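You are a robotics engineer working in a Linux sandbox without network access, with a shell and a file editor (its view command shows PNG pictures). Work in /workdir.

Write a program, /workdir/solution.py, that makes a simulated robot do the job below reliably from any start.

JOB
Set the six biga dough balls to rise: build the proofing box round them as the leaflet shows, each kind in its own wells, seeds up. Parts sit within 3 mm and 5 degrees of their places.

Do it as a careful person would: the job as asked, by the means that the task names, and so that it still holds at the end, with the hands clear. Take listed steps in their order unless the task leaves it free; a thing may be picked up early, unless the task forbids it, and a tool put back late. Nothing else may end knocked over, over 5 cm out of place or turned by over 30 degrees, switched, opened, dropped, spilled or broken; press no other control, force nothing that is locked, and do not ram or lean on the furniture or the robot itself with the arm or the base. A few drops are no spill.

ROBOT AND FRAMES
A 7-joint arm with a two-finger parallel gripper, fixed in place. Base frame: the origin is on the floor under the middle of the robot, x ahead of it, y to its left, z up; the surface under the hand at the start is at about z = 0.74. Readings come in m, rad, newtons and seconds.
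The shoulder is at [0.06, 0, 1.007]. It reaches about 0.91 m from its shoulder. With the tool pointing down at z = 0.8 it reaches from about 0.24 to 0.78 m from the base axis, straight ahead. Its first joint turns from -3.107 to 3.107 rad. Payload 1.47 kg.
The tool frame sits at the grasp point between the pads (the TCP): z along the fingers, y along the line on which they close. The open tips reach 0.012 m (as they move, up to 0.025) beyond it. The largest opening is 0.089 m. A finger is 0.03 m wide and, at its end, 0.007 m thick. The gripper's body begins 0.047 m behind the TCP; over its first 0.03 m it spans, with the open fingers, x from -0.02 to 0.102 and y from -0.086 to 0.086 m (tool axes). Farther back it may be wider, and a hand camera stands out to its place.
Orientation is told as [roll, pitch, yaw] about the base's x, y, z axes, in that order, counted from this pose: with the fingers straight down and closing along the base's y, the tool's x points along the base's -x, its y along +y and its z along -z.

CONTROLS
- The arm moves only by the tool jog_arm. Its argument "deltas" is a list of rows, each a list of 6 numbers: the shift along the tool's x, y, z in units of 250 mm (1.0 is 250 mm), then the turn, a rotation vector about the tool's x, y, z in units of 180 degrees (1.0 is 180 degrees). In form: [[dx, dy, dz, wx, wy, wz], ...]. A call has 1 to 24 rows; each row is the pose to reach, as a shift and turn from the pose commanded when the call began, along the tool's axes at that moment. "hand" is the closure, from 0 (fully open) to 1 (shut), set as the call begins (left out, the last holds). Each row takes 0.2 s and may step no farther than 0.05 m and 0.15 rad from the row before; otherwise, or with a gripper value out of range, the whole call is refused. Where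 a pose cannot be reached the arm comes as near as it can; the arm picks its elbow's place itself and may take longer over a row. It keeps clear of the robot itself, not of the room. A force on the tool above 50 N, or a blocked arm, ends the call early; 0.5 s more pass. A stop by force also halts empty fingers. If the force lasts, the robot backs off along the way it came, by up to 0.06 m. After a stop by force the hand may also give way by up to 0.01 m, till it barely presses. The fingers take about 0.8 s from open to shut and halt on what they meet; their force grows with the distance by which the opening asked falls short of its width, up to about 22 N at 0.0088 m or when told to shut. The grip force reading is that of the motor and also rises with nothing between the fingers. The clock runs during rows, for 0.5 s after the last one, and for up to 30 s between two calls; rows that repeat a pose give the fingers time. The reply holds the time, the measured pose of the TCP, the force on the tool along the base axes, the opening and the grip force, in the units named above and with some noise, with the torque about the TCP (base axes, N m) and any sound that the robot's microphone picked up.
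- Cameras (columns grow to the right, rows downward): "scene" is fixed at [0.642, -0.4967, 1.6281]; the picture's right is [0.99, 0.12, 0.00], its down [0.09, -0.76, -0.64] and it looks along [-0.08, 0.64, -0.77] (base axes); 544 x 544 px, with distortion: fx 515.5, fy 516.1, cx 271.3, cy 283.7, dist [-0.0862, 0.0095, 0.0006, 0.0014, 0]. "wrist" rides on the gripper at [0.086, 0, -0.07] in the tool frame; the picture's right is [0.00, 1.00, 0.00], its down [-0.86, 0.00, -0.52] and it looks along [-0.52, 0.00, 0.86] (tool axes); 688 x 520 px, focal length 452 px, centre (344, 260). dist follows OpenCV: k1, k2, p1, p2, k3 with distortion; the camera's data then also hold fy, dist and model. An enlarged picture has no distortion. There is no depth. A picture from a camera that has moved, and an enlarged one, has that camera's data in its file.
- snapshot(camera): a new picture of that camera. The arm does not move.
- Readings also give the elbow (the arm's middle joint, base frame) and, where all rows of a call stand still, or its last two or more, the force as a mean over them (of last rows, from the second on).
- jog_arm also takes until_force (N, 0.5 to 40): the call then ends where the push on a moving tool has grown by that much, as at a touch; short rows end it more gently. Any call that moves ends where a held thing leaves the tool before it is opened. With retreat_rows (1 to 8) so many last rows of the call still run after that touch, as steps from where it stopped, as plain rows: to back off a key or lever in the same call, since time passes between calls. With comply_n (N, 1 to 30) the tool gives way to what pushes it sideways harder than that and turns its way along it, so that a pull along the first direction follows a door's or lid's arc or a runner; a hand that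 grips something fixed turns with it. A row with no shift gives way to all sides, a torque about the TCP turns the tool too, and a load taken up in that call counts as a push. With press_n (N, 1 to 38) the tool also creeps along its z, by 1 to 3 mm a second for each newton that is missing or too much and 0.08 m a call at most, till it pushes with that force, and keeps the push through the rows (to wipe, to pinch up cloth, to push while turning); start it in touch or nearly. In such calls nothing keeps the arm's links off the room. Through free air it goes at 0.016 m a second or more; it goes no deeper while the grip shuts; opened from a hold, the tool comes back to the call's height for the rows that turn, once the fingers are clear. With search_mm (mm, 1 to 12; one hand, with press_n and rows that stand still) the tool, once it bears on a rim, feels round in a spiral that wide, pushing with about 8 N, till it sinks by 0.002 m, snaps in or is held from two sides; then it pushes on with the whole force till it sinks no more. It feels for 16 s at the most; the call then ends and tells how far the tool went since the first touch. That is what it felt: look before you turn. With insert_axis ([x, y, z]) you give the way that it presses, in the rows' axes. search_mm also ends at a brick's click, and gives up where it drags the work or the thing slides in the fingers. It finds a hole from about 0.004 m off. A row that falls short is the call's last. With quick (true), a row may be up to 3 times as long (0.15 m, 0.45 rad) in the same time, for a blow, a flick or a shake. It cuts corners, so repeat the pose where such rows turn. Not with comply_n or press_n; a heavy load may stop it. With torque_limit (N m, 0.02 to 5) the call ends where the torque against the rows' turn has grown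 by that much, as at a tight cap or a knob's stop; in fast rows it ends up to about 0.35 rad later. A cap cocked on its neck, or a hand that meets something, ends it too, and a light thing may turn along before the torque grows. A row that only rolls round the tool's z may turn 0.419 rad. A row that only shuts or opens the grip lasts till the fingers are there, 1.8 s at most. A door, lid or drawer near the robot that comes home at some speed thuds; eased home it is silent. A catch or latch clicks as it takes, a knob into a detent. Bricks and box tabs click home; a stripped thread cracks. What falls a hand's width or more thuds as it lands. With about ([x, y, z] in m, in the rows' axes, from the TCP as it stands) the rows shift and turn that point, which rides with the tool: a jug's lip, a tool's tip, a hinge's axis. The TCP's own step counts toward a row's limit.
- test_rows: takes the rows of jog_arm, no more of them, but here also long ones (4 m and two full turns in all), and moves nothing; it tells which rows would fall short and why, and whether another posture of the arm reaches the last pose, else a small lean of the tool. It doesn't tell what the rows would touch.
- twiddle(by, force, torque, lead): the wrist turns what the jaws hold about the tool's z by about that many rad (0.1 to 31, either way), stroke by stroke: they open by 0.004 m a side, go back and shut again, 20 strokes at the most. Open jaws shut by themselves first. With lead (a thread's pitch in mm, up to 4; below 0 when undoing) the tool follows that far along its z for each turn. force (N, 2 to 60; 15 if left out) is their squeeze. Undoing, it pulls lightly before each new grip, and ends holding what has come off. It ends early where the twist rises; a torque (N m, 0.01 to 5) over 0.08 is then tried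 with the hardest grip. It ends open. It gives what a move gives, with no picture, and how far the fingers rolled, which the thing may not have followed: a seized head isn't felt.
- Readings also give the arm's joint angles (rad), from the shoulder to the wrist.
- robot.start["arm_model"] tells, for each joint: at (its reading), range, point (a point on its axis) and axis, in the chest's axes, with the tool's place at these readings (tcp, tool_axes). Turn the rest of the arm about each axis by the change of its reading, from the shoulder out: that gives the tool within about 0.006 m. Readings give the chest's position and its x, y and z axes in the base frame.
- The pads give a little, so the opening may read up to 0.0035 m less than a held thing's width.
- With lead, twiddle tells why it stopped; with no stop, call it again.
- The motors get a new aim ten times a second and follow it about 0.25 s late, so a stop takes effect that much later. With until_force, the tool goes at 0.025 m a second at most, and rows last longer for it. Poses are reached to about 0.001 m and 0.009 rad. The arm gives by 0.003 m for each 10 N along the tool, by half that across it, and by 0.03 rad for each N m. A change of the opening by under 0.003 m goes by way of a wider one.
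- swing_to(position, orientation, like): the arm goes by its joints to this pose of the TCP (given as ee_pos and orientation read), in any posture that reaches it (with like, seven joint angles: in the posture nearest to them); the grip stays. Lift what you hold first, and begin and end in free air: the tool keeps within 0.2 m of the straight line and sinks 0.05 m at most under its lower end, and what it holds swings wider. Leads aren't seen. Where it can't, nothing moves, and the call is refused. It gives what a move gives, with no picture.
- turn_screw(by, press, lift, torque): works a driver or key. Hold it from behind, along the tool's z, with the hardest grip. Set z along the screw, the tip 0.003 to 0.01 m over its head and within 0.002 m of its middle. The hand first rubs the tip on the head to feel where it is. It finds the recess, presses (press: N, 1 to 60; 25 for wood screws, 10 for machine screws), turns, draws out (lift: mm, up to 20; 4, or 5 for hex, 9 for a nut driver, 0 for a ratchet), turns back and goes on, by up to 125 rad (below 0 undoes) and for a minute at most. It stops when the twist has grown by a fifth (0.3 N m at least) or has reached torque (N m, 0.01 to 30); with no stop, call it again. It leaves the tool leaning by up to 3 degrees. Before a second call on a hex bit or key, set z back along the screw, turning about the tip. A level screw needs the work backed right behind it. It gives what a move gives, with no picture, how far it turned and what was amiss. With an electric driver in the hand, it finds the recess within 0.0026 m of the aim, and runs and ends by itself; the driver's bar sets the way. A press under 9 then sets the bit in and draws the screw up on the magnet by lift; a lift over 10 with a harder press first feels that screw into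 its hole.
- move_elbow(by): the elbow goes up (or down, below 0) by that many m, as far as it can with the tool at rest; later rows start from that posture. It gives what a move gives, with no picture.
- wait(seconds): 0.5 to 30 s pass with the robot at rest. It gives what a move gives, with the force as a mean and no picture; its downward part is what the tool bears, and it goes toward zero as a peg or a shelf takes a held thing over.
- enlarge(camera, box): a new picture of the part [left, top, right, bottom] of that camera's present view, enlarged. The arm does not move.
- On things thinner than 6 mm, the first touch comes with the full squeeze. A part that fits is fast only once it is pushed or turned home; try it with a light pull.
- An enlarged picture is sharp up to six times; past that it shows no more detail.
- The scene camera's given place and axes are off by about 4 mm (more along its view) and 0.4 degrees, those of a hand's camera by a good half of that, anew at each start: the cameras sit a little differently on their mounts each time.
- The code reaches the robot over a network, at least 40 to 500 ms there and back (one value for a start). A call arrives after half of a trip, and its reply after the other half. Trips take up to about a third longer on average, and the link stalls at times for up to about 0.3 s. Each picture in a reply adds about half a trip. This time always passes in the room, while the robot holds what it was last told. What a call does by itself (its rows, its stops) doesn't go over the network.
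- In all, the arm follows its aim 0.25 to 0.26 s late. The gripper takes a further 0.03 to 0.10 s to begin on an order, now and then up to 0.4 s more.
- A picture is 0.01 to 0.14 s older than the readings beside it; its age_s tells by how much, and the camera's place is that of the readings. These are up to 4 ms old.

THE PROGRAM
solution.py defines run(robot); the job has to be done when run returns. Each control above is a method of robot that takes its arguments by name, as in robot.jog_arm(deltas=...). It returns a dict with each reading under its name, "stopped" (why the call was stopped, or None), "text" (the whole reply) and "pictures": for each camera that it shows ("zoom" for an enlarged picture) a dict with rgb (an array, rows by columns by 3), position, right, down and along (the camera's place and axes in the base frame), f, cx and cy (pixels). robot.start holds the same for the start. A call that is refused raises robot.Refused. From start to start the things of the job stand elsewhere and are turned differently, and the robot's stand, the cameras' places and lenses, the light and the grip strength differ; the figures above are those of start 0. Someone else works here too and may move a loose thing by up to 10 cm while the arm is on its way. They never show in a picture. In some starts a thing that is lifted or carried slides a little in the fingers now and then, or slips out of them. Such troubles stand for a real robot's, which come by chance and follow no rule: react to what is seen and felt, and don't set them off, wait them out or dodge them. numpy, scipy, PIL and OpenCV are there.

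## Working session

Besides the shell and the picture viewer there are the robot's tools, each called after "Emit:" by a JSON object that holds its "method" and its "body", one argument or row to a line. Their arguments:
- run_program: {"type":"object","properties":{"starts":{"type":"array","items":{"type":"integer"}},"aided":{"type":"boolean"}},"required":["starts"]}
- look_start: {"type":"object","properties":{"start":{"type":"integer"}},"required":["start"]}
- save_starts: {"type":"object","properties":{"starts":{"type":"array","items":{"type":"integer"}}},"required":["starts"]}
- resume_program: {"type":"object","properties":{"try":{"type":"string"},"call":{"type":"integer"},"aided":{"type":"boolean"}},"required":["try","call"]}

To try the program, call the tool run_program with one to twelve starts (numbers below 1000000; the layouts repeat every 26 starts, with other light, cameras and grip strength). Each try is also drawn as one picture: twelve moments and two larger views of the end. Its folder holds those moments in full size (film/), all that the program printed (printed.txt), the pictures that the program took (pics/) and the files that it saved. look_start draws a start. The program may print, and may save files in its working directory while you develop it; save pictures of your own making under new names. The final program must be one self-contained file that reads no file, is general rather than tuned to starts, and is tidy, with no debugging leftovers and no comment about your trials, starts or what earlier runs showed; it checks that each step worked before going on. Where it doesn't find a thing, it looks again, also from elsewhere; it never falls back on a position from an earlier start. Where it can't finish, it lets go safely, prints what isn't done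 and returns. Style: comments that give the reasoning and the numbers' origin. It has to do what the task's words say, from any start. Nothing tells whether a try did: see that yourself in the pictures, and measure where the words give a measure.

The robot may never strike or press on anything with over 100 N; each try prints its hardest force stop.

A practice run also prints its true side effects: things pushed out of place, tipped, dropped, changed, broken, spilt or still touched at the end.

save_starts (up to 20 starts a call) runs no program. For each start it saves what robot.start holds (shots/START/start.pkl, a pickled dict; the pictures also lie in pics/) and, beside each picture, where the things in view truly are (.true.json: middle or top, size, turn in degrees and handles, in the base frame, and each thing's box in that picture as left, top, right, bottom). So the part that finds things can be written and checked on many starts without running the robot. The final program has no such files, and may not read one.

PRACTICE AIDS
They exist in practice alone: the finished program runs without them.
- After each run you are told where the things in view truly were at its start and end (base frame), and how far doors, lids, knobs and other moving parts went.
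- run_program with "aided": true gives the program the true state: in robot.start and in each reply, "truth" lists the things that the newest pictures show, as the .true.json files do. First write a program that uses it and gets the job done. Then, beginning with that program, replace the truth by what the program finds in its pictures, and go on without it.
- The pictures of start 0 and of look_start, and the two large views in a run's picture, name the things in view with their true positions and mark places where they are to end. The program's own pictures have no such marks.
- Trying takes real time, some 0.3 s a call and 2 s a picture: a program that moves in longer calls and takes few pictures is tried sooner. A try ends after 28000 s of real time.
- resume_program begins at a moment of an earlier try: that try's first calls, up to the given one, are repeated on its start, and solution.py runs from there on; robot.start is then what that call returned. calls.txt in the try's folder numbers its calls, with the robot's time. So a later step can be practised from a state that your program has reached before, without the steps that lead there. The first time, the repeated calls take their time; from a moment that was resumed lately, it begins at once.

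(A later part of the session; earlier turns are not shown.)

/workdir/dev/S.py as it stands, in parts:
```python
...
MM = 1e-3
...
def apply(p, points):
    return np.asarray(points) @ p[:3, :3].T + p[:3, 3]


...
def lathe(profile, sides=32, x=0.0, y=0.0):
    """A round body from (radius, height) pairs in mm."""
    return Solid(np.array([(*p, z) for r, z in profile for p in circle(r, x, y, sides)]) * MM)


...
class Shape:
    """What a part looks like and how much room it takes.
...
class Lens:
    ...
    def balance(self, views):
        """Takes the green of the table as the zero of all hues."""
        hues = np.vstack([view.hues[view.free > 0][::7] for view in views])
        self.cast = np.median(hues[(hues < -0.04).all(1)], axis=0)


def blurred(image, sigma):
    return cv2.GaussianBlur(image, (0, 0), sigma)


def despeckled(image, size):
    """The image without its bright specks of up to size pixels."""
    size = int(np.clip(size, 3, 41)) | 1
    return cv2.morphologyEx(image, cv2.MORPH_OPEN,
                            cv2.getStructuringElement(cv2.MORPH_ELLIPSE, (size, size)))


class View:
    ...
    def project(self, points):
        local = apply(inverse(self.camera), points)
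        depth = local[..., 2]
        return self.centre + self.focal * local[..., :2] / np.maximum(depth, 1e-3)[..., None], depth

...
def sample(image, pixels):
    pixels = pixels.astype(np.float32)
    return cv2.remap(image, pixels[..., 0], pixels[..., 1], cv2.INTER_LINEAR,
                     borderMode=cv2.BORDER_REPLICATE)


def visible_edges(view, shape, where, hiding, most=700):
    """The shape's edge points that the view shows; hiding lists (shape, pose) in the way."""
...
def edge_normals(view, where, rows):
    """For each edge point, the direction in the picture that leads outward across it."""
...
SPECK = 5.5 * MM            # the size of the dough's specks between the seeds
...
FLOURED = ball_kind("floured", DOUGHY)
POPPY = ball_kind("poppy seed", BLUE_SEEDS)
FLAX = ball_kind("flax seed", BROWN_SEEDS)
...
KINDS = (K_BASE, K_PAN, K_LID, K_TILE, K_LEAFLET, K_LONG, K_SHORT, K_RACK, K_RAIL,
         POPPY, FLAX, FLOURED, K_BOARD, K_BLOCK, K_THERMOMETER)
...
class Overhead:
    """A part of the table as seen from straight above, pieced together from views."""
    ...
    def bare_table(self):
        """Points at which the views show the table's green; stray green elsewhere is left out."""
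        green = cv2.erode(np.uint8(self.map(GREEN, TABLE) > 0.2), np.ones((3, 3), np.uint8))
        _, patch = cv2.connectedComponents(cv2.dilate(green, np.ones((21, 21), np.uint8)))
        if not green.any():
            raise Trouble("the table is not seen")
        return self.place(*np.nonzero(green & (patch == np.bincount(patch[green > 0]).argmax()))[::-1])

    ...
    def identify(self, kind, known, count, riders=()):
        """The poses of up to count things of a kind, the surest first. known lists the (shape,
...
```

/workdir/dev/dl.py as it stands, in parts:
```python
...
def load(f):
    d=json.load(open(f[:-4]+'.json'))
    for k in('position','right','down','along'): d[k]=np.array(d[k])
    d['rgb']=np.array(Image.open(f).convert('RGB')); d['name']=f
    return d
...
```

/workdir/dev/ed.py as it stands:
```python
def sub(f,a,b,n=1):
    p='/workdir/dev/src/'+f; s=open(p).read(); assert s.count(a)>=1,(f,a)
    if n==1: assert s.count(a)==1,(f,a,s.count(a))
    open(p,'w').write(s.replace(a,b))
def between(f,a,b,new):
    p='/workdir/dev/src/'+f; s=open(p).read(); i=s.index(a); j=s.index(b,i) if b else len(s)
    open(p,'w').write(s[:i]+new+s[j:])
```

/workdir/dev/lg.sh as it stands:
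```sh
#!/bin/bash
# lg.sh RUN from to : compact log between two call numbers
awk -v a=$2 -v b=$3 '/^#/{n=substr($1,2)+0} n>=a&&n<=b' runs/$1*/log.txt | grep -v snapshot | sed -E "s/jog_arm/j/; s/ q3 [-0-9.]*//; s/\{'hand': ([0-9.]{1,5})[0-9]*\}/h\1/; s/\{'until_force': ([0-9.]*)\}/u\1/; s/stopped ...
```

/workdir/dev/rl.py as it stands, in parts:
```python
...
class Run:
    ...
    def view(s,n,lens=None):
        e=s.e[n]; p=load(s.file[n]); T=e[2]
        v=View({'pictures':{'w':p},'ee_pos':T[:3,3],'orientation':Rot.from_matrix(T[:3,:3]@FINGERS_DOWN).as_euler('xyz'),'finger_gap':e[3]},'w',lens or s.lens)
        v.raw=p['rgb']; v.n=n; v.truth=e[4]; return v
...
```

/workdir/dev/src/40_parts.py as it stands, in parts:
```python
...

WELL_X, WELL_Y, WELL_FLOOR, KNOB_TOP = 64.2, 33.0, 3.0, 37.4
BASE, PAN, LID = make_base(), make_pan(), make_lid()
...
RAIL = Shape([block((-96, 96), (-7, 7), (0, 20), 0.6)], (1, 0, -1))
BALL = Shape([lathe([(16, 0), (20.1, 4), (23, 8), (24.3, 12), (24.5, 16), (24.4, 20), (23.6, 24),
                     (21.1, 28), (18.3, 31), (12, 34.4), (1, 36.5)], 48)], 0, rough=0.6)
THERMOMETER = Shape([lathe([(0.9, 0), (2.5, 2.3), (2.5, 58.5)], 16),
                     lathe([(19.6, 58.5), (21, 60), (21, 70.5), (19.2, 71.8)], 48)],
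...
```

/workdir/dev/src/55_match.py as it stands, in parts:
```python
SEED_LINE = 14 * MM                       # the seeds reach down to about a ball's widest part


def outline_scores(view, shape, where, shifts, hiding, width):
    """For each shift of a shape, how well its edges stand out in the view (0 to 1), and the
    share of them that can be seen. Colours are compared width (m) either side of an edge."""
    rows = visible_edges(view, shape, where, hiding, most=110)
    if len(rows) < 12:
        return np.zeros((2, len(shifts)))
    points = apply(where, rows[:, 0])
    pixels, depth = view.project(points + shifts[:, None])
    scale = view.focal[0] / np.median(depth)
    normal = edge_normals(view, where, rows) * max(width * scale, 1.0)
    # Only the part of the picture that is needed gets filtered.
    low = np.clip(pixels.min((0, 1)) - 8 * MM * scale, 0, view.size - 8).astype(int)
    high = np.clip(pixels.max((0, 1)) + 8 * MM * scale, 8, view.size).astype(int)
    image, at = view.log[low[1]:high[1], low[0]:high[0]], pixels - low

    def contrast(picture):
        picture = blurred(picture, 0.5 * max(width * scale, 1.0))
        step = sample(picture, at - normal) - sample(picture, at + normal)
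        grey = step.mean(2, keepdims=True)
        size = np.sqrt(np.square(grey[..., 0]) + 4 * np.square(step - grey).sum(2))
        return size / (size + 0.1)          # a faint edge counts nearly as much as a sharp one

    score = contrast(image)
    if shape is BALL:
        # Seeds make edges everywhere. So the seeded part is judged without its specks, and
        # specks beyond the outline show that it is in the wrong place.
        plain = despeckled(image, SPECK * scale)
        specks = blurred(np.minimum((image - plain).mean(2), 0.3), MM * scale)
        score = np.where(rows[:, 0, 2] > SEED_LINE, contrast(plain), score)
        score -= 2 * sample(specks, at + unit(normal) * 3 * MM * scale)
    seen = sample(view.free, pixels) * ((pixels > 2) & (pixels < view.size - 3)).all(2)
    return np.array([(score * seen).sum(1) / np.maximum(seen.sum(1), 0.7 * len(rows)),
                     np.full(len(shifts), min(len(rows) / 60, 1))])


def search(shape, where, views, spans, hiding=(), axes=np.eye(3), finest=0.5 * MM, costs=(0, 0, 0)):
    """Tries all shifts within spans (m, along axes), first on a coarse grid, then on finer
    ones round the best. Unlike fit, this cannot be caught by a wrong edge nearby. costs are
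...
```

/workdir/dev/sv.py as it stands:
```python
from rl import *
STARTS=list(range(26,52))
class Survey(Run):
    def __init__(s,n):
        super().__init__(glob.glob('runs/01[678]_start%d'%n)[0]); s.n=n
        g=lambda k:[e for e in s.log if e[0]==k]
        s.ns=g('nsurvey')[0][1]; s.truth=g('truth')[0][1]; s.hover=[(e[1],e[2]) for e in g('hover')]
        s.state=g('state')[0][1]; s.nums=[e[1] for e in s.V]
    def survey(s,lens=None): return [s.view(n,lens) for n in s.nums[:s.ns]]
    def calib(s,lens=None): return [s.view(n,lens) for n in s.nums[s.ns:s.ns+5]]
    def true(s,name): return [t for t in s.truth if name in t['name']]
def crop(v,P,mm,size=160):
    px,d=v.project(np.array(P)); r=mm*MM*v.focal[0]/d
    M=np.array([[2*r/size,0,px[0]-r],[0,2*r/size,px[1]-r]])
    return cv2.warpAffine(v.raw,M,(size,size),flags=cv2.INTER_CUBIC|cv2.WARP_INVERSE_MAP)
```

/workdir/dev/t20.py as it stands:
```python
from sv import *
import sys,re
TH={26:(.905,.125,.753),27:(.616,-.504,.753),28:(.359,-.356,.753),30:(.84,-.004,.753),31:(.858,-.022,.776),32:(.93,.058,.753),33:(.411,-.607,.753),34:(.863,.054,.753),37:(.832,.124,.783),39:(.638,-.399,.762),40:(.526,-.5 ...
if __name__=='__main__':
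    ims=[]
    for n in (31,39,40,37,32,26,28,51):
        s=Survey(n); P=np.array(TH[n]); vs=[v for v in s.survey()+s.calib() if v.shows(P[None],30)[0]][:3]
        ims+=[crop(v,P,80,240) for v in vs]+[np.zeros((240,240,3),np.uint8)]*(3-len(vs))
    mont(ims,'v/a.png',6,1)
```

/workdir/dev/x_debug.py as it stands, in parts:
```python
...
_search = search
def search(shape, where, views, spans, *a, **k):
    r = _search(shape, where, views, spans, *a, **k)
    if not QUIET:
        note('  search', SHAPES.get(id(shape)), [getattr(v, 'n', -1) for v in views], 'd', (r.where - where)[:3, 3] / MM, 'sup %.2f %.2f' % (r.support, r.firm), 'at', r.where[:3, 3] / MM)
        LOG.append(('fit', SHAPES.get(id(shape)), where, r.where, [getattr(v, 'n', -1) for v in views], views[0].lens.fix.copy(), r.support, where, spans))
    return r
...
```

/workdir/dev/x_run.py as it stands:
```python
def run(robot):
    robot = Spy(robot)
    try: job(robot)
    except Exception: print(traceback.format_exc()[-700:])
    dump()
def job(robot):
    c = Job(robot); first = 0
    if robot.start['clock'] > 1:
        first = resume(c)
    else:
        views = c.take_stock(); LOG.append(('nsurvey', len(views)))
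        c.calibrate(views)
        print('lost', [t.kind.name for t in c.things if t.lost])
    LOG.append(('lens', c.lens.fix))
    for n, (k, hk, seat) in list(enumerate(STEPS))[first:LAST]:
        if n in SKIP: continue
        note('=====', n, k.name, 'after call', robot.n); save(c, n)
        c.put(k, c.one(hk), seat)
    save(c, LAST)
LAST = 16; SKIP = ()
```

```bash
cd /workdir; cat dev/t32.py | head -50; cat dev/t43.py | head -60; time python3 dev/t48.py "g=0,h=1,desp=0" "g=.2,h=.8,desp=0" "g=.3,h=.7,desp=1" "g=.2,h=.7,t=.3,desp=0"
```

```text
from rl import *
import sys
def zoom(r,n,P,mm=25,size=420,parts=None):
    v=r.view(n); px,d=v.project(np.array(P)); rad=mm*MM*v.focal[0]/d; k=size/(2*rad)
    M=np.array([[1/k,0,px[0]-rad],[0,1/k,px[1]-rad]])
    I=cv2.warpAffine(v.raw,M,(size,size),flags=cv2.INTER_CUBIC|cv2.WARP_INVERSE_MAP)
    for (sh,w),col in zip(parts if parts is not None else r.fitsof(n),[(255,0,255),(255,255,0),(0,255,255),(255,0,0)]):
        rows=visible_edges(v,sh,w,[],most=5000); q=(v.project(apply(w,rows[:,0]))[0]-(px-rad))*k
        for a in q: cv2.circle(I,tuple(int(x) for x in a.round()),1,col,-1)
    return I
if __name__=='__main__':
    r=Run('020_start26'); ims=[]
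    for n in (35,38,r.V[-1][1]):
        w=[w for s,w in r.fitsof(n) if s is LONG_PANE][0]; v=r.view(n)
        s=np.sign((v.eye-w[:3,3])@w[:3,0]+.03*((v.tool[:3,0])@w[:3,0]))
        s=np.sign(v.tool[:3,0]@w[:3,0])
        ims+= [zoom(r,n,apply(w,(s*.108,0,.098))),zoom(r,n,apply(w,(-s*.108,0,.0)))]
    mont(ims[::2]+ims[1::2],'v/a.png',3,1)
from t32 import *
# collects ball cases with truth from aided runs
cases=[]
for d in sorted(sum((glob.glob('runs/%s_*'%a) for a in sys.argv[1:]),[])):
    r=Run(d)
    def tr(v,p,name='ball'):
        T=[t for t in v.truth or [] if name in t['name']]
        if not T: return None
        t=min(T,key=lambda t:np.linalg.norm(np.array(t['centre'])-p)); return t if np.linalg.norm(np.array(t['centre'])-p)<.03 else None
    for e in r.log:
        if e[0]=='ballview':
            v=r.view(e[1]); t=tr(v,e[3][:3,3]+(0,0,.018)); p=tr(v,e[4][:3,3],'roll pan')
            pan=S.fit(PAN,e[4],[v],HOST_SLACK,3*MM,[(BALL,e[3])]).where
            well=np.round(e[5][:2,3]/MM/(64.2,33))*(64.2,33)*MM
            g=pan@level(*well,3.5*MM); true=np.array(t['centre'])-p['centre']+pan[:3,3]+(0,0,.012-.018)
            cases.append(dict(type='top',run=d,n=e[1],guess=g,true=true,name=t['name'],tilt=t['tilt'],pan=pan))
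        if e[0]=='fit' and e[1]=='BALL' and len(e[4])<=2:
            v=r.view(e[4][-1]); t=tr(v,e[3][:3,3]+(0,0,.018))
            if t is None or np.linalg.norm(v.eye-e[3][:3,3])>.3: continue
            ty='hand' if np.linalg.norm(v.tool[:3,3]-e[3][:3,3])<.055 else 'pre%d'%len(e[4])
            cases.append(dict(type=ty,run=d,n=e[4][-1],ns=e[4],guess=e[2],true=np.array(t['centre'])-(0,0,.018),name=t['name'],tilt=t['tilt'],got=e[3],sup=e[6]))
pickle.dump(cases,open('/tmp/cases.pkl','wb'))
for c in cases:
    if c['type'] in('hand','pre2'):
        R=turn(UP*yaw_of(Run(c['run']).e[c['n']][2])); print(c['run'][-2:],c['n'],c['type'],c['name'][:4],'tilt',c['tilt'],'guess',np.round((c['guess'][:3,3]-c['true'])@R/MM,1),'got',np.round((c['got'][:3,3]-c['true'])@R/MM,1),'%.2f'%c['sup'])
{'g': 0, 'h': 1, 'desp': 0}
   ('hand', 'fla') mean [-0.   0.4  0.2] rms 1.0 max 1.9 sup min 0.35
   ('hand', 'flo') mean [-0.   0.4 -0.2] rms 0.9 max 1.7 sup min 0.44
   ('hand', 'pop') mean [ 0.   0.3 -0. ] rms 1.0 max 1.7 sup min 0.25
   ('pre2', 'fla') mean [-0.6  0.2  1.5] rms 2.6 max 3.2 sup min 0.38
   ('pre2', 'flo') mean [-1.1  0.5  0.7] rms 1.6 max 2.3 sup min 0.53
   ('pre2', 'pop') mean [ 0.8  0.1 -1.3] rms 3.5 max 8.3 sup min 0.33
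   ('top', 'fla') mean [-0.5  0.2 -0.5] rms 0.8 max 1.3 sup min 0.62
   ('top', 'flo') mean [-0.   0.  -0.5] rms 0.8 max 1.3 sup min 0.57
   ('top', 'pop') mean [ 0.5 -0.3 -0.5] rms 0.8 max 1.1 sup min 0.30
{'g': 0.2, 'h': 0.8, 'desp': 0}
   ('hand', 'fla') mean [-0.   0.4  0.2] rms 0.9 max 1.9 sup min 0.45
   ('hand', 'flo') mean [-0.   0.4 -0.2] rms 0.9 max 1.7 sup min 0.48
   ('hand', 'pop') mean [0.  0.3 0.1] rms 0.9 max 1.7 sup min 0.36
   ('pre2', 'fla') mean [-0.6  0.2  1.6] rms 2.5 max 3.1 sup min 0.46
   ('pre2', 'flo') mean [-1.   0.4  0.6] rms 1.6 max 2.3 sup min 0.57
   ('pre2', 'pop') mean [ 0.7  0.1 -1.1] rms 3.1 max 7.6 sup min 0.39
   ('top', 'fla') mean [-0.5  0.2 -0.5] rms 0.8 max 1.3 sup min 0.67
   ('top', 'flo') mean [-0.1  0.  -0.5] rms 0.8 max 1.3 sup min 0.62
   ('top', 'pop') mean [ 0.5 -0.2 -0.5] rms 0.7 max 1.1 sup min 0.37
{'g': 0.3, 'h': 0.7, 'desp': 1}
   ('hand', 'fla') mean [-0.   0.4  0.2] rms 0.9 max 1.9 sup min 0.50
   ('hand', 'flo') mean [-0.   0.3 -0.2] rms 0.8 max 1.6 sup min 0.49
   ('hand', 'pop') mean [0.  0.3 0.1] rms 0.9 max 1.5 sup min 0.39
   ('pre2', 'fla') mean [-0.5  0.2  1.3] rms 2.4 max 3.1 sup min 0.50
   ('pre2', 'flo') mean [-0.9  0.4  0.5] rms 1.4 max 2.3 sup min 0.58
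   ('pre2', 'pop') mean [ 0.7  0.1 -1.2] rms 3.2 max 7.9 sup min 0.42
   ('top', 'fla') mean [-0.5  0.2 -0.5] rms 0.8 max 1.3 sup min 0.69
   ('top', 'flo') mean [-0.   0.  -0.5] rms 0.8 max 1.3 sup min 0.65
   ('top', 'pop') mean [ 0.5 -0.3 -0.5] rms 0.8 max 1.1 sup min 0.39
{'g': 0.2, 'h': 0.7, 't': 0.3, 'desp': 0}
   ('hand', 'fla') mean [-0.   0.3  0.2] rms 0.9 max 1.9 sup min 0.44
   ('hand', 'flo') mean [-0.   0.3 -0.1] rms 0.9 max 1.7 sup min 0.41
   ('hand', 'pop') mean [0.  0.3 0.2] rms 0.8 max 1.4 sup min 0.31
   ('pre2', 'fla') mean [-0.5  0.2  1.5] rms 2.3 max 3.1 sup min 0.55
   ('pre2', 'flo') mean [-1.2  0.5  1. ] rms 1.9 max 2.9 sup min 0.49
   ('pre2', 'pop') mean [ 0.7  0.  -1. ] rms 2.8 max 7.0 sup min 0.45
   ('top', 'fla') mean [-0.5  0.2 -0.5] rms 0.8 max 1.3 sup min 0.73
   ('top', 'flo') mean [ 0.   0.  -0.5] rms 0.8 max 1.3 sup min 0.47
   ('top', 'pop') mean [ 0.5 -0.2 -0.5] rms 0.7 max 1.1 sup min 0.46
real	0m45.783s
user	0m45.080s
sys	0m0.800s
```

```bash
cd /workdir; for f in runs/*/log.txt; do awk -v f=$f '/^=====/{s=$0} /left the tool|slipped out/{print f, s, substr($0,1,150)}' $f; done | cut -c1-260; ls runs | tr '\n' ' '
```

```text
runs/014_start0/log.txt ===== 4 floured dough ball after call 135 #162 274.7 jog_arm 5  [440.9,318.6,842.3] F [0.6,0.5,3.2] [0.,0.09,-0.03] gap 35.7/0N q3 0.05 stopped in row 3: the held thing left the tool; the comm
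runs/014_start0/log.txt ===== 4 floured dough ball after call 135 TROUBLE a move ended early (stopped in row 3: the held thing left the tool; the commanded pose is now the measured one)
runs/014_start0/log.txt ===== 4 floured dough ball after call 135 #175 300.6 jog_arm 5  [446.6,312.1,841.7] F [0.3,0.8,1.5] [-0.03,0.05,0.02] gap 36.7/0N q3 0.00 stopped in row 3: the held thing left the tool; the co
runs/014_start0/log.txt ===== 4 floured dough ball after call 135 TROUBLE a move ended early (stopped in row 3: the held thing left the tool; the commanded pose is now the measured one)
runs/014_start0/log.txt ===== 4 floured dough ball after call 135 #188 322.4 jog_arm 5  [445.7,312.6,840.8] F [-0.4,0.2,0.3] [0.01,0.02,0.02] gap 37.0/0N q3 0.00 stopped in row 3: the held thing left the tool; the co
runs/014_start0/log.txt ===== 4 floured dough ball after call 135 TROUBLE a move ended early (stopped in row 3: the held thing left the tool; the commanded pose is now the measured one)
runs/014_start0/log.txt ===== 4 floured dough ball after call 135 #201 344.1 jog_arm 5  [448.6,314.8,839.3] F [0.,-0.4,0.8] [-0.05,0.05,0.01] gap 37.9/0N q3 0.01 stopped in row 3: the held thing left the tool; the co
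runs/014_start0/log.txt ===== 4 floured dough ball after call 135 TROUBLE a move ended early (stopped in row 3: the held thing left the tool; the commanded pose is now the measured one)
runs/014_start0/log.txt ===== 4 floured dough ball after call 135 #214 364.9 jog_arm 5  [448.9,315.3,843.7] F [-0.6,0.3,0.7] [0.,0.07,0.02] gap 36.5/0N q3 0.02 stopped in row 4: the held thing left the tool; the comm
runs/014_start0/log.txt ===== 4 floured dough ball after call 135 TROUBLE a move ended early (stopped in row 4: the held thing left the tool; the commanded pose is now the measured one)
runs/023_start44/log.txt ===== 12 short side pane after call 103 #121 239.9 jog_arm 6  [263.5,620.,981.5] F [0.3,-0.2,0.2] [0.01,-0.02,-0.03] gap 0.2/22N q3 0.06 stopped in row 6: the held thing left the tool; the c
runs/023_start44/log.txt ===== 12 short side pane after call 103 TROUBLE a move ended early (stopped in row 6: the held thing left the tool; the commanded pose is now the measured one)
runs/024_start52/log.txt ===== 2 wooden rail after call 72 #81 189.1 jog_arm 7  [490.5,422.2,805.3] F [0.1,0.3,0.7] [0.,0.01,-0.01] gap 0.2/22N q3 0.00 stopped in row 1: the held thing left the tool; the comma
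runs/024_start52/log.txt ===== 2 wooden rail after call 72 TROUBLE a move ended early (stopped in row 1: the held thing left the tool; the commanded pose is now the measured one)
runs/024_start52/log.txt ===== 3 roll pan after call 120 #180 378.1 swing_to 0  [399.5,357.7,1051.6] F [-0.6,0.4,-1.2] [-0.01,-0.06,0.03] gap 0.0/22N q3 0.00 the held thing left the tool; the commanded pose 
runs/024_start58/log.txt ===== 0 terracotta warming tile after call 24 #33 101.6 jog_arm 7  [452.,68.9,798.7] F [-0.5,0.4,0.] [-0.01,0.04,-0.02] gap 34.0/0N q3 -0.07 stopped in row 1: the held thing left the tool; the com
runs/024_start58/log.txt ===== 0 terracotta warming tile after call 24 TROUBLE a move ended early (stopped in row 1: the held thing left the tool; the commanded pose is now the measured one)
runs/024_start58/log.txt ===== 3 roll pan after call 117 #165 359.2 swing_to 0  [480.9,257.,1056.8] F [-0.1,0.7,0.8] [-0.06,-0.04,0.03] gap 0.0/20N q3 0.04 the held thing left the tool; the commanded pose is
runs/025_start52/log.txt ===== 5 floured dough ball after call 170 #178 406.4 jog_arm 5  [425.8,53.1,821.4] F [0.,0.1,0.4] [-0.02,-0.01,0.] gap 41.8/0N q3 0.03 stopped in row 5: the held thing left the tool; the comma
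runs/025_start52/log.txt ===== 5 floured dough ball after call 170 TROUBLE a move ended early (stopped in row 5: the held thing left the tool; the commanded pose is now the measured one)
runs/025_start53/log.txt ===== 6 poppy seed dough ball after call 274 #465 1074.6 swing_to 0  [443.1,-7.2,1091.5] F [0.4,0.1,-2.1] [0.05,0.08,-0.01] gap 41.9/0N q3 -0.11 the held thing left the tool; the commanded pose i
runs/025_start53/log.txt ===== 6 poppy seed dough ball after call 274 TROUBLE a swing ended early (the held thing left the tool; the commanded pose is now the measured one)
runs/025_start58/log.txt ===== 6 poppy seed dough ball after call 253 #326 711.1 jog_arm 20  [539.8,147.8,913.1] F [-0.7,-0.5,-0.4] [-0.05,-0.03,0.01] gap 42.1/0N q3 0.25 stopped in row 5: the held thing left the tool; t
runs/025_start58/log.txt ===== 6 poppy seed dough ball after call 253 TROUBLE a move ended early (stopped in row 5: the held thing left the tool; the commanded pose is now the measured one)
runs/026_start53/log.txt ===== 9 flax seed dough ball after call 293 #308 660.2 jog_arm 3  [507.3,19.5,908.6] F [-0.7,-0.4,-0.6] [-0.02,0.,-0.03] gap 41.6/0N q3 0.55 stopped in row 3: the held thing left the tool; the c
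runs/026_start53/log.txt ===== 9 flax seed dough ball after call 293 TROUBLE a move ended early (stopped in row 3: the held thing left the tool; the commanded pose is now the measured one)
003_start0 004_start0 005_start0 006_start0 007_start0 007_start11 007_start14 008_start0 008_start11 008_start22 009_start11 009_start22 010_start0 011_start0 012_start0 013_start0 014_start0 015_start0 016_start26 016_start27 016_start28 016_start29 016_start30 016_start31 016_start32 016_start33 016_start34 017_start35 017_start36 017_start37 017_start38 017_start39 017_start40 017_start41 017_start42 017_start43 018_start44 018_start45 018_start46 018_start47 018_start48 018_start49 018_start50 018_start51 019_start34 019_start51 020_start26 020_start49 021_start49 022_start26 022_start44 023_start26 023_start33 023_start44 023_start49 024_start52 024_start53 024_start54 024_start56 024_start58 024_start60 025_start52 025_start53 025_start54 025_start56 025_start58 025_start60 026_start53 026_start55 026_start57 026_start59 
```

```bash
cd /workdir; for s in 53 55 57 59; do echo == $s; grep -E "^=====|TROUBLE" runs/026_start$s/log.txt | cut -c1-90 | sed 's/after call //' | tr '\n' '|'; echo; done
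```

```text
== 53
===== 0 terracotta warming tile 28|===== 1 wooden rail 53|===== 2 wooden rail 81|===== 3 roll pan 109|===== 4 floured dough ball 132|===== 5 floured dough ball 156|TROUBLE the floured dough ball does not go in|===== 6 poppy seed dough ball 216|===== 7 poppy seed dough ball 242|===== 8 flax seed dough ball 265|===== 9 flax seed dough ball 293|TROUBLE a move ended early (stopped in row 3: the held thing left the tool; the commanded |TROUBLE there is no way to take the flax seed dough ball|TROUBLE there is no way to take the flax seed dough ball|TROUBLE there is no way to take the flax seed dough ball|TROUBLE there is no way to take the flax seed dough ball|TROUBLE there is no way to take the flax seed dough ball|TROUBLE there is no way to take the flax seed dough ball|
== 55
===== 0 terracotta warming tile 26|===== 1 wooden rail 51|===== 2 wooden rail 79|===== 3 roll pan 106|===== 4 floured dough ball 131|===== 5 floured dough ball 160|===== 6 poppy seed dough ball 187|===== 7 poppy seed dough ball 217|TROUBLE the poppy seed dough ball does not go in|===== 8 flax seed dough ball 276|TROUBLE the flax seed dough ball does not go in|===== 9 flax seed dough ball 337|===== 10 long side pane 360|===== 11 long side pane 388|===== 12 short side pane 413|===== 13 short side pane 440|===== 14 proofing box lid 482|===== 15 dial thermometer 509|TROUBLE there is no way to take the dial thermometer|TROUBLE the dial thermometer had to be laid down first|TROUBLE the dial thermometer cannot be set down as it is held|TROUBLE the dial thermometer cannot be set down as it is held|TROUBLE the dial thermometer cannot be set down as it is held|TROUBLE the dial thermometer cannot be set down as it is held|TROUBLE the dial thermometer cannot be set down as it is held|
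== 57
===== 0 terracotta warming tile 26|===== 1 wooden rail 50|===== 2 wooden rail 77|===== 3 roll pan 104|===== 4 floured dough ball 127|===== 5 floured dough ball 152|===== 6 poppy seed dough ball 181|===== 7 poppy seed dough ball 207|TROUBLE the poppy seed dough ball does not go in|TROUBLE a swing ended early (the force on the tool passed its limit at 58 N (the readings |TROUBLE a swing ended early (the force on the tool passed its limit at 50 N (the readings |TROUBLE a swing ended early (the force on the tool passed its limit at 56 N (the readings |TROUBLE a swing ended early (the force on the tool passed its limit at 59 N (the readings |TROUBLE a swing ended early (the force on the tool passed its limit at 50 N (the readings |TROUBLE a swing ended early (the force on the tool passed its limit at 50 N (the readings |
== 59
===== 0 terracotta warming tile 28|===== 1 wooden rail 54|===== 2 wooden rail 95|===== 3 roll pan 151|===== 4 floured dough ball 173|===== 5 floured dough ball 196|TROUBLE the floured dough ball is not where it was|===== 6 poppy seed dough ball 227|===== 7 poppy seed dough ball 254|===== 8 flax seed dough ball 278|===== 9 flax seed dough ball 301|TROUBLE the flax seed dough ball does not go in|===== 10 long side pane 360|TROUBLE the long side pane does not go in|TROUBLE the long side pane does not go in|TROUBLE the long side pane does not go in|TROUBLE the long side pane does not go in|===== 11 long side pane 615|===== 12 short side pane 669|===== 13 short side pane 692|===== 14 proofing box lid 719|===== 15 dial thermometer 747|TROUBLE the dial thermometer had to be laid down first|TROUBLE the dial thermometer cannot be set down as it is held|
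```

```bash
cd /workdir; dev/lg.sh 023_start44 115 121 140; echo; dev/lg.sh 024_start52 78 81 140; echo;  dev/lg.sh 024_start58 30 33 140; echo; dev/lg.sh 025_start52 174 178 140; echo; dev/lg.sh 025_start53 458 465 140; echo; dev/lg.sh 025_start58 320 326 140; echo; dev/lg.sh 026_start53 299 308 140
```

```text
  fit SHORT_PANE [115.] d [0.5,-3.84,-0.02] [-21.53,-2.44,0.41] sup 0.98 0.95 at [268.4,615.26,747.54] -26.74
#116 232.2 j 3 u4 [264.9,621.3,895.8] F [0.2,0.3,0.] [-0.01,0.,0.02] gap 14.9/0N 
  fit SHORT_PANE [115.,117.] d [-0.05,-0.1,0.02] [0.03,-1.27,0.02] sup 0.99 1.00 at [268.31,615.19,747.56] -26.75
#118 235.2 j 10 u4 [264.,621.,855.9] F [1.1,0.4,0.7] [-0.01,0.01,-0.01] gap 14.9/0N 
#119 236.3 j 1 h1.0 [263.6,621.,855.8] F [0.3,0.,-0.7] [0.01,-0.01,-0.01] gap 4.9/27N 
#120 237.9 j 5  [264.,619.8,886.7] F [-0.3,0.2,-0.6] [-0.01,-0.03,-0.01] gap 4.9/27N 
#121 239.9 j 6  [263.5,620.,981.5] F [0.3,-0.2,0.2] [0.01,-0.02,-0.03] gap 0.2/22N stopped in row 6: the held thing left the tool; the comma
TROUBLE a move ended early (stopped in row 6: the held thing left the tool; the commanded pose is now the measured one)

#78 185.0 j 10 u4 [490.1,421.4,776.8] F [0.1,1.,0.] [-0.01,0.,0.] gap 24.0/0N 
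#79 186.4 j 1 h1.0 [490.2,421.4,777.] F [-0.6,-0.3,-0.5] [0.,0.02,-0.01] gap 14.2/28N 
#80 188.1 j 5  [490.6,422.4,805.6] F [0.3,0.8,0.8] [-0.01,0.01,0.04] gap 0.2/15N 
#81 189.1 j 7  [490.5,422.2,805.3] F [0.1,0.3,0.7] [0.,0.01,-0.01] gap 0.2/22N stopped in row 1: the held thing left the tool; the commanded
TROUBLE a move ended early (stopped in row 1: the held thing left the tool; the commanded pose is now the measured one)

#30 97.8 j 11 u4 [452.1,68.5,768.2] F [-0.2,0.3,0.] [0.01,0.,0.01] gap 64.0/0N 
#31 99.0 j 1 h0.617 [452.2,68.4,768.5] F [-0.1,-0.3,0.8] [0.06,0.04,0.06] gap 53.7/25N 
#32 100.7 j 5  [452.2,68.8,799.] F [-0.9,0.6,0.2] [-0.02,-0.05,0.02] gap 34.0/0N 
#33 101.6 j 7  [452.,68.9,798.7] F [-0.5,0.4,0.] [-0.01,0.04,-0.02] gap 34.0/0N stopped in row 1: the held thing left the tool; the commande
TROUBLE a move ended early (stopped in row 1: the held thing left the tool; the commanded pose is now the measured one)

#174 398.8 j 6 u4 [426.8,54.4,829.9] F [0.5,-0.3,0.2] [0.03,-0.02,0.02] gap 57.9/0N 
  search BALL [173.,175.] d [-0.5,0.,0.5] sup 0.73 0.69 at [426.,54.,754.]
#176 402.1 j 10 u4 [426.1,54.3,790.] F [0.4,0.9,0.2] [0.03,0.,0.03] gap 57.9/0N 
#177 403.8 j 1 h0.527 [426.,54.3,790.2] F [0.3,1.,-0.1] [-0.04,0.,0.01] gap 46.9/17N 
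#178 406.4 j 5  [425.8,53.1,821.4] F [0.,0.1,0.4] [-0.02,-0.01,0.] gap 41.8/0N stopped in row 5: the held thing left the tool; the commanded
TROUBLE a move ended early (stopped in row 5: the held thing left the tool; the commanded pose is now the measured one)

#458 1058.5 j 5  [442.7,20.1,910.] F [0.3,0.8,-0.8] [0.05,0.01,0.] gap 45.8/10N 
TROUBLE the hand touched something on its way
#459 1061.4 swing_to 0  [404.9,17.5,1099.4] F [0.1,0.2,-0.8] [0.01,-0.02,-0.01] gap 45.8/10N 
#461 1064.5 swing_to 0  [458.2,91.3,1093.3] F [-0.1,0.6,0.] [-0.02,0.01,-0.04] gap 45.8/10N 
  search BALL [460.,462.] d [-17.,-17.,-9.] sup 0.00 0.00 at [303.,-93.,737.]
  search BALL [460.,462.] d [-17.,9.,7.] sup 0.27 0.29 at [235.,-87.,753.]
  search BALL [460.,462.] d [3.,5.,-5.] sup 0.00 0.00 at [303.,-135.,741.]
   cand poppy seed dough ball 0.1589576 0.2718 [235.,-87.,753.]
   cand poppy seed dough ball 0.25142333 0 [303.,-93.,737.]
   cand poppy seed dough ball 0.14673041 0 [303.,-135.,741.]
#463 1069.4 swing_to 0  [465.2,-48.9,1092.9] F [-0.4,-0.5,-0.2] [0.02,0.,0.04] gap 45.8/10N 
#465 1074.6 swing_to 0  [443.1,-7.2,1091.5] F [0.4,0.1,-2.1] [0.05,0.08,-0.01] gap 41.9/0N the held thing left the tool; the commanded pose 
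TROUBLE a swing ended early (the held thing left the tool; the commanded pose is now the measured one)

#320 697.3 j 11 u4 [574.6,63.8,793.1] F [-0.4,-0.8,-0.5] [0.,0.01,0.] gap 58.1/0N 
#321 698.4 j 1 h0.527 [573.5,64.1,793.2] F [-0.2,-0.6,-0.8] [-0.05,0.03,-0.04] gap 47.2/14N 
#322 700.1 j 5  [574.1,63.3,823.] F [0.6,-0.7,-0.8] [-0.02,0.01,0.] gap 47.2/15N 
#323 702.0 j 6  [573.1,63.5,913.6] F [-0.4,0.5,-1.6] [0.02,0.01,0.03] gap 47.2/14N 
  search BALL [324.] d [-0.93,0.61,-0.5] sup 0.79 0.79 at [572.67,63.51,873.9]
  search BALL [324.] d [-0.93,0.61,-0.5] sup 0.79 0.79 at [572.67,63.51,873.9]
  search BALL [324.] d [-0.93,0.61,3.5] sup 0.79 0.79 at [572.67,63.51,873.9]
  search BALL [324.] d [-0.5,0.87,7.] sup 0.79 0.79 at [573.1,63.77,873.4]
  search BALL [324.] d [3.83,3.37,7.] sup 0.64 0.64 at [577.43,66.27,869.4]
#325 709.5 j 20  [544.8,135.7,912.7] F [0.4,0.8,-0.3] [-0.02,-0.01,-0.02] gap 47.2/15N 
#326 711.1 j 20  [539.8,147.8,913.1] F [-0.7,-0.5,-0.4] [-0.05,-0.03,0.01] gap 42.1/0N stopped in row 5: the held thing left the tool; the c
TROUBLE a move ended early (stopped in row 5: the held thing left the tool; the commanded pose is now the measured one)

  search BALL [297.,299.] d [-1.,-0.5,3.] sup 0.76 0.75 at [432.5,-378.,751.5]
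#300 643.6 j 10 u4 [432.7,-377.7,787.8] F [0.,-0.1,-0.8] [0.03,-0.03,0.] gap 58.3/0N 
#301 644.8 j 1 h0.527 [432.8,-377.7,788.] F [-0.7,0.,-0.1] [0.,0.01,0.01] gap 46.2/12N 
#302 646.5 j 5  [432.5,-378.1,817.7] F [0.5,-0.5,-0.9] [0.,-0.03,-0.02] gap 46.2/11N 
#303 648.4 j 6  [432.6,-378.6,910.5] F [-0.5,-0.1,-1.4] [0.,0.02,-0.02] gap 46.2/11N 
  search BALL [304.] d [0.,0.,0.5] sup 0.76 0.76 at [432.3,-378.9,874.5]
#305 655.2 j 20  [509.3,-75.7,909.7] F [-0.1,0.1,-1.1] [0.,0.04,-0.05] gap 46.2/11N 
#306 657.9 j 10  [543.4,55.1,909.4] F [-0.1,0.,-1.1] [0.02,-0.01,0.01] gap 46.2/11N 
  search BALL [307.] d [-0.36,-0.35,8.] sup 0.56 0.56 at [543.15,55.17,881.4]
  fit PAN [307.] d [-1.24,0.97,-0.] [-0.,0.,3.47] sup 0.84 0.72 at [473.93,-44.15,780.31] 89.51
#308 660.2 j 3  [507.3,19.5,908.6] F [-0.7,-0.4,-0.6] [-0.02,0.,-0.03] gap 41.6/0N stopped in row 3: the held thing left the tool; the comma
TROUBLE a move ended early (stopped in row 3: the held thing left the tool; the commanded pose is now the measured one)
```

```bash
cd /workdir; ls runs/026_start53; cat runs/026_start53/printed.txt | head -30; grep -n "left the tool" runs/0*/calls.txt | cut -c1-200 | head -20
```

```text
calls.txt
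film
film.png
log.pkl
log.txt
pics
printed.txt
solution.py
lost []
Trying again: the floured dough ball does not go in.
Trying again: a move ended early (stopped in row 3: the held thing left the tool; the commanded pose is now the measured one).
Trying again: there is no way to take the flax seed dough ball.
Trying again: there is no way to take the flax seed dough ball.
Trying again: there is no way to take the flax seed dough ball.
Trying again: there is no way to take the flax seed dough ball.
Trying again: there is no way to take the flax seed dough ball.
Trying again: there is no way to take the flax seed dough ball.
Traceback (most recent call last):
  File "solution.py", line 1883, in run
    try: job(robot)
         ~~~^^^^^^^
  File "solution.py", line 1898, in job
    c.put(k, c.one(hk), seat)
    ~~~~~^^^^^^^^^^^^^^^^^^^^
  File "solution.py", line 1808, in put
    raise Trouble(f"the {kind.name} is not in its place")
<run_path>.Trouble: the flax seed dough ball is not in its place
```

```bash
cd /workdir; cat dev/t23.py; cat dev/rl.py; cat dev/par.sh; ls shots | tr '\n' ' '; df -h /workdir | tail -1; du -sh runs
```

```text
from sv import *
from t20 import TH
import sys,time
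KS=[K_BASE,K_PAN,K_LID,K_TILE,K_LEAFLET,K_LONG,K_SHORT,K_RAIL,POPPY,FLAX,FLOURED,K_BOARD,K_BLOCK,K_THERMOMETER]
C=[]; S.note=lambda *a:C.append(a)
for n in [int(a) for a in sys.argv[1:]]:
    s=Survey(n); L=s.lens; vs=s.survey(L); L.balance(vs); o=Overhead(vs,Overhead(vs,np.array([(-.3,-1),(1.1,1)])).bare_table()); t0=time.time(); out=[]; known=[]; res=[]
    for k in KS:
        T=[np.array(t['centre']) for t in s.true(k.name)] or ([np.array(TH[n])] if k is K_THERMOMETER and n in TH else [])
        C.clear(); ws=o.identify(k,[x for x in known if not(k is K_THERMOMETER and x[0] is BLOCK)],k.count)
        err=[min([np.linalg.norm(c-apply(w,k.shape.middle)) for c in T]+[9])/MM for w in ws]
        known+=[(k.shape,w) for w in ws]; res+=[(k.name,w) for w in ws]
        sc=[c[2]+2*c[3] for c in C]+[0,0]
        if len(ws)<k.count or (T and max(err)>4.5) or sc[k.count-1]-sc[k.count]<.25 or k is K_THERMOMETER:
            out.append(k.name[:9]+' e%s '%np.round(err)+' '.join('%d/%d'%(100*c[2],100*c[3]) for c in C[:k.count+1]))
    print(n,'%.0fs'%(time.time()-t0),' | '.join(out),flush=True)
    pickle.dump(res,open('/tmp/det%d.pkl'%n,'wb'))
import pickle,numpy as np,json,glob,os
from dl import *
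from S import *
np.set_printoptions(suppress=True,linewidth=200,precision=2)
class Run:
    def __init__(s,d):
        d=glob.glob('runs/'+d+'*')[0] if not os.path.exists(d) else d
        s.dir=d; s.log=pickle.load(open(d+'/log.pkl','rb'))
        s.V=[e for e in s.log if e[0]=='view']; s.fits=[e for e in s.log if e[0]=='fit']
        fs=sorted(glob.glob(d+'/pics/*.png'),key=lambda f:int(os.path.basename(f).split('_')[0]))[-len(s.V):]
        s.file={e[1]:f for e,f in zip(s.V,fs)}; s.e={e[1]:e for e in s.V}
        s.lens=Lens(); L=[e[1] for e in s.log if e[0]=='lens']
        if L: s.lens.fix=L[-1]
    def view(s,n,lens=None):
        e=s.e[n]; p=load(s.file[n]); T=e[2]
        v=View({'pictures':{'w':p},'ee_pos':T[:3,3],'orientation':Rot.from_matrix(T[:3,:3]@FINGERS_DOWN).as_euler('xyz'),'finger_gap':e[3]},'w',lens or s.lens)
        v.raw=p['rgb']; v.n=n; v.truth=e[4]; return v
    def fitsof(s,n): return [(getattr(S,e[1]),e[3]) for e in s.fits if e[4] and e[4][-1]==n and e[1]]
    def show(s,ns,cols=3,scale=.75,out='v/a.png'):
        ims=[]
        for n in ns:
            I=Image.fromarray(draw(s.view(n),s.fitsof(n))); ImageDraw.Draw(I).text((3,3),'#%d'%n,fill='red'); ims.append(np.array(I))
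        mont(ims,out,cols,scale)
if __name__=='__main__':
    import sys
    r=Run(sys.argv[1]); r.show([int(a) for a in sys.argv[4:]],int(sys.argv[2]),float(sys.argv[3]))
#!/bin/bash
# par.sh script : runs it on all survey starts, in two halves
export OMP_NUM_THREADS=1 OPENBLAS_NUM_THREADS=1
python3 $1 $(seq 26 38) > /tmp/a.txt 2>&1 & python3 $1 $(seq 39 51) > /tmp/b.txt 2>&1; wait; cat /tmp/a.txt /tmp/b.txt
0 1 10 11 12 13 14 15 16 17 18 19 2 20 21 22 23 24 25 3 4 5 6 7 8 9 /dev/vda        252G  3.5G   78G   5% /
2.0G	runs
```

```bash
cd /workdir/dev; cat > /tmp/e1.py <<'EOF'
from ed import *
between('55_match.py','SEED_LINE = ','def search(', '''SEED_LINE = 14 * MM                       # the seeds reach down to about a ball's widest part


def ball_share(hues, inside, outside):
    """For each pixel, from 0 to 1, how much commoner its hue is inside a ball than outside."""
    bins = np.clip(hues / 0.015 + 64, 0, 127).astype(int) @ (128, 1)

    def frequency(mask):
        counts = np.bincount(bins[mask], minlength=128 * 128).reshape(128, 128)
        return blurred(counts / max(mask.sum(), 1), 1.5).ravel() + 1e-5

    return np.float32(frequency(inside) / (frequency(inside) + frequency(outside)))[bins]


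def outline_scores(view, shape, where, shifts, hiding, width):
    """For each shift of a shape, how well its edges stand out in the view (0 to 1), and the
    share of them that can be seen. Colours are compared width (m) either side of an edge."""
    rows = visible_edges(view, shape, where, hiding, most=110)
    if len(rows) < 12:
        return np.zeros((2, len(shifts)))
    pixels, depth = view.project(apply(where, rows[:, 0]) + shifts[:, None])
    scale = view.focal[0] / np.median(depth)
    across = max(width * scale, 1.0)
    normal = edge_normals(view, where, rows) * across
    # Only the part of the picture that is needed gets filtered.
    low = np.clip(pixels.min((0, 1)) - 10 * MM * scale, 0, view.size - 8).astype(int)
    high = np.clip(pixels.max((0, 1)) + 10 * MM * scale, 8, view.size).astype(int)
    part, at = np.s_[low[1]:high[1], low[0]:high[0]], pixels - low

    def step(picture):
        picture = blurred(picture, 0.5 * across)
        return sample(picture, at - normal) - sample(picture, at + normal)

    def contrast(picture):
        change = step(picture)
        grey = change.mean(2, keepdims=True)
        size = np.sqrt(np.square(grey[..., 0]) + 4 * np.square(change - grey).sum(2))
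        return size / (size + 0.1)          # a faint edge counts nearly as much as a sharp one

    score = contrast(view.log[part])
    if shape is BALL:
        # Seeds make edges everywhere, so the seeded part is judged without its specks.
        # Most weight goes to where the hues of the ball's middle end.
        plain = contrast(despeckled(view.log[part], SPECK * scale))
        free, span = view.free[part] > 0, np.abs(shifts).max()
        middle = view.project(apply(where, BALL.middle))[0] - low
        radius = np.hypot(*(np.indices(free.shape)[::-1] - middle[:, None, None])) / scale
        share = ball_share(view.hues[part], free & (radius < max(20 * MM - span, 10 * MM)),
                           free & (np.abs(radius - 33.5 * MM - span / 2) < 6.5 * MM))
        score = 0.3 * np.where(rows[:, 0, 2] > SEED_LINE, plain, score) + 0.7 * step(share)
    seen = sample(view.free, pixels) * ((pixels > 2) & (pixels < view.size - 3)).all(2)
    return np.array([(score * seen).sum(1) / np.maximum(seen.sum(1), 0.7 * len(rows)),
                     np.full(len(shifts), min(len(rows) / 60, 1))])


''')
between('40_parts.py','BALL = Shape(','THERMOMETER = Shape(','''BALL = Shape([lathe([(13, 0), (16.6, 2), (21.4, 5), (24, 9), (24.7, 15), (24.7, 21), (23, 25),
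                     (20.1, 29), (17.5, 32), (11, 35), (1, 36.5)], 48)], 0, rough=0.6)
''')
sub('40_parts.py','64.2, 33.0, 3.0, 37.4','64.2, 33.0, 4.0, 37.4')
EOF
python3 /tmp/e1.py; cd ..; cat dev/ed.py; python3 dev/build.py dev/x_debug.py dev/x_run.py
cat > dev/t49.py <<'EOF'
from sv import *
import sys,time
KS=[POPPY,FLAX,FLOURED]
C=[]; S.note=lambda *a:C.append(a)
for k in KS: k.proof=0.0
for n in [int(a) for a in sys.argv[1:]]:
    s=Survey(n); L=s.lens; vs=s.survey(L); L.balance(vs); o=Overhead(vs,Overhead(vs,np.array([(-.3,-1),(1.1,1)])).bare_table()); t0=time.time(); out=[]
    names={k.name:k for k in KINDS}
    known=[(names[a].shape,w) for a,w in pickle.load(open('/tmp/det%d.pkl'%n,'rb')) if 'ball' not in a and 'board' not in a and 'thermo' not in a]
    for k in KS:
        T=[np.array(t['centre']) for t in s.true(k.name)]
        C.clear(); ws=o.identify(k,known,k.count)
        err=[min([apply(w,k.shape.middle)-c for c in T],key=np.linalg.norm)/MM for w in ws]
        known+=[(k.shape,w) for w in ws]
        fake=[c for c in C if min(np.linalg.norm(c[4]*MM+(0,0,.018)-t) for t in T)>.03]
        good=[c for c in C if min(np.linalg.norm(c[4]*MM+(0,0,.018)-t) for t in T)<.008]
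        out.append(k.name[:3]+' '+' '.join('%.0f,%+.0f'%(np.hypot(*e[:2]),e[2]) for e in err)+' '+' '.join('%d/%d'%(100*c[2],100*c[3]) for c in good[:2])+' x '+' '.join('%d/%d'%(100*c[2],100*c[3]) for c in fake[:1]))
    print(n,' | '.join(out),flush=True)
EOF
ls /tmp/det*.pkl | wc -l; time dev/par.sh dev/t49.py
```

```text
def sub(f,a,b,n=1):
    p='/workdir/dev/src/'+f; s=open(p).read(); assert s.count(a)>=1,(f,a)
    if n==1: assert s.count(a)==1,(f,a,s.count(a))
    open(p,'w').write(s.replace(a,b))
def between(f,a,b,new):
    p='/workdir/dev/src/'+f; s=open(p).read(); i=s.index(a); j=s.index(b,i) if b else len(s)
    open(p,'w').write(s[:i]+new+s[j:])
26
26 pop 1,-1 2,-2 70/69 69/66 x 27/19 | fla 2,-0 1,+3 76/76 74/71 x 27/19 | flo 3,+0 3,-1 72/76 76/73 x 46/44
27 pop 1,-0 1,-0 68/70 70/67 x 15/9 | fla 1,+1 0,+0 72/77 76/68 x 15/9 | flo 1,-1 1,+4 81/76 79/72 x 56/40
28 pop 2,-0 1,-0 61/65 59/62 x 21/22 | fla 2,+0 2,+1 61/76 60/65 x 21/22 | flo 1,-0 1,+0 84/76 60/57 x 59/37
29 pop 1,+0 1,+1 73/70 71/70 x 31/48 | fla 1,+1 2,+1 83/70 62/69 x 19/4 | flo 1,-1 1,+0 78/82 75/78 x 39/53
30 pop 1,+0 2,+1 77/68 73/70 x 15/10 | fla 0,-1 1,+0 82/79 84/69 x 15/10 | flo 1,-0 1,+0 78/81 69/82 x 39/46
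31 pop 0,-1 0,+1 46/71 48/65 x 18/6 | fla 1,+2 1,+1 54/71 46/61 x 18/6 | flo 1,-0 2,-1 83/76 78/72 x 58/38
32 pop 2,+0 2,+0 75/73 77/69 x 19/0 | fla 1,+1 1,+1 77/78 80/69 x 19/0 | flo 1,+3 2,+1 85/75 64/74 x 54/43
33 pop 1,-1 0,-0 73/64 75/62 x 28/34 | fla 1,+0 0,+1 77/79 71/76 x 28/34 | flo 1,+0 1,-1 75/80 55/61 x 59/39
34 pop 2,+1 2,-2 71/67 68/59 x 36/42 | fla 3,+0 1,+2 78/78 72/72 x 23/43 | flo 2,+0 2,+2 80/82 64/68 x 56/44
35 pop 1,+1 1,+0 78/74 78/73 x 19/16 | fla 1,-3 0,+3 76/75 85/69 x 19/16 | flo 1,-1 1,+0 83/81 60/71 x 57/39
36 pop 1,+1 0,-0 76/73 71/70 x 19/4 | fla 1,-0 2,+0 79/70 83/65 x 19/4 | flo 0,+1 1,+1 82/77 59/79 x 46/51
37 pop 1,+0 1,+0 75/72 73/66 x 19/0 | fla 1,+1 1,+0 73/77 77/68 x 19/0 | flo 1,-1 1,-0 58/81 53/65 x 44/54
38 pop 0,-1 4,+8 75/65 x 19/20 | fla 2,+2 1,+1 73/68 78/64 x 19/20 | flo 1,+1 1,+0 80/78 67/74 x 44/55
39 pop 1,+1 1,-1 79/72 69/66 x 23/18 | fla 1,-2 1,-3 77/79 76/79 x 23/18 | flo 1,+0 3,-0 75/69 46/71 x 33/50
40 pop 1,+0 1,+2 79/76 82/73 x 35/41 | fla 1,+0 1,+1 80/81 80/81 x 19/28 | flo 1,-0 1,-0 82/83 40/60 x 57/37
41 pop 1,-1 2,-1 75/74 71/62 x 14/9 | fla 1,-1 1,-1 77/79 80/78 x 14/9 | flo 1,-0 0,-1 81/80 50/63 x 38/46
42 pop 3,+0 2,+0 65/65 62/65 x 18/0 | fla 2,+6 2,+1 58/74 69/65 x 18/0 | flo 4,+6 1,+0 78/77 57/59 x 38/49
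43 pop 0,+0 1,-1 73/68 70/68 x 19/15 | fla 1,+0 1,-1 71/76 83/64 x 19/15 | flo 1,-0 1,+0 75/81 49/57 x 41/49
44 pop 1,+0 1,-2 74/69 70/65 x 23/8 | fla 1,-1 1,-1 78/80 74/78 x 23/8 | flo 1,-2 0,+1 37/72 42/66 x 24/57
45 pop 2,-1 1,-1 70/68 61/68 x 17/4 | fla 1,-1 1,+0 66/77 72/69 x 17/4 | flo 2,-1 614,-9 78/68 39/47 x 55/46
46 pop 1,-1 1,+0 74/71 72/69 x 21/18 | fla 1,-0 4,-1 67/78 47/67 x 21/18 | flo 1,+0 70,-2 47/81 x 45/51
47 pop 2,-0 1,-1 69/70 74/66 x 19/14 | fla 1,-0 2,+3 73/77 66/72 x 19/45 | flo 1,+0 3,-2 73/81 50/67 x 44/53
48 pop 1,-0 1,-0 80/73 74/75 x 30/44 | fla 1,+0 1,-1 79/81 56/70 x 14/9 | flo 1,+0 63,-15 72/78 x 47/47
49 pop 1,+0 1,+3 81/75 81/72 x 19/4 | fla 1,-1 1,+2 73/81 76/75 x 19/4 | flo 0,+0 1,-0 83/80 62/77 x 54/39
50 pop 1,+1 1,+1 74/68 74/66 x 24/39 | fla 1,+1 1,+0 78/79 77/79 x 24/39 | flo 1,+1 1,+0 81/80 63/72 x 32/50
51 pop 1,-1 1,-3 74/71 67/69 x 23/40 | fla 1,-0 1,-1 74/78 77/71 x 23/40 | flo 2,-3 1,-0 79/79 76/79 x 33/45Traceback (most recent call last):
  File "/tmp/e1.py", line 1, in <module>
    from ed import *
ModuleNotFoundError: No module named 'ed'

real	1m55.906s
user	3m42.116s
sys	0m1.781s
```

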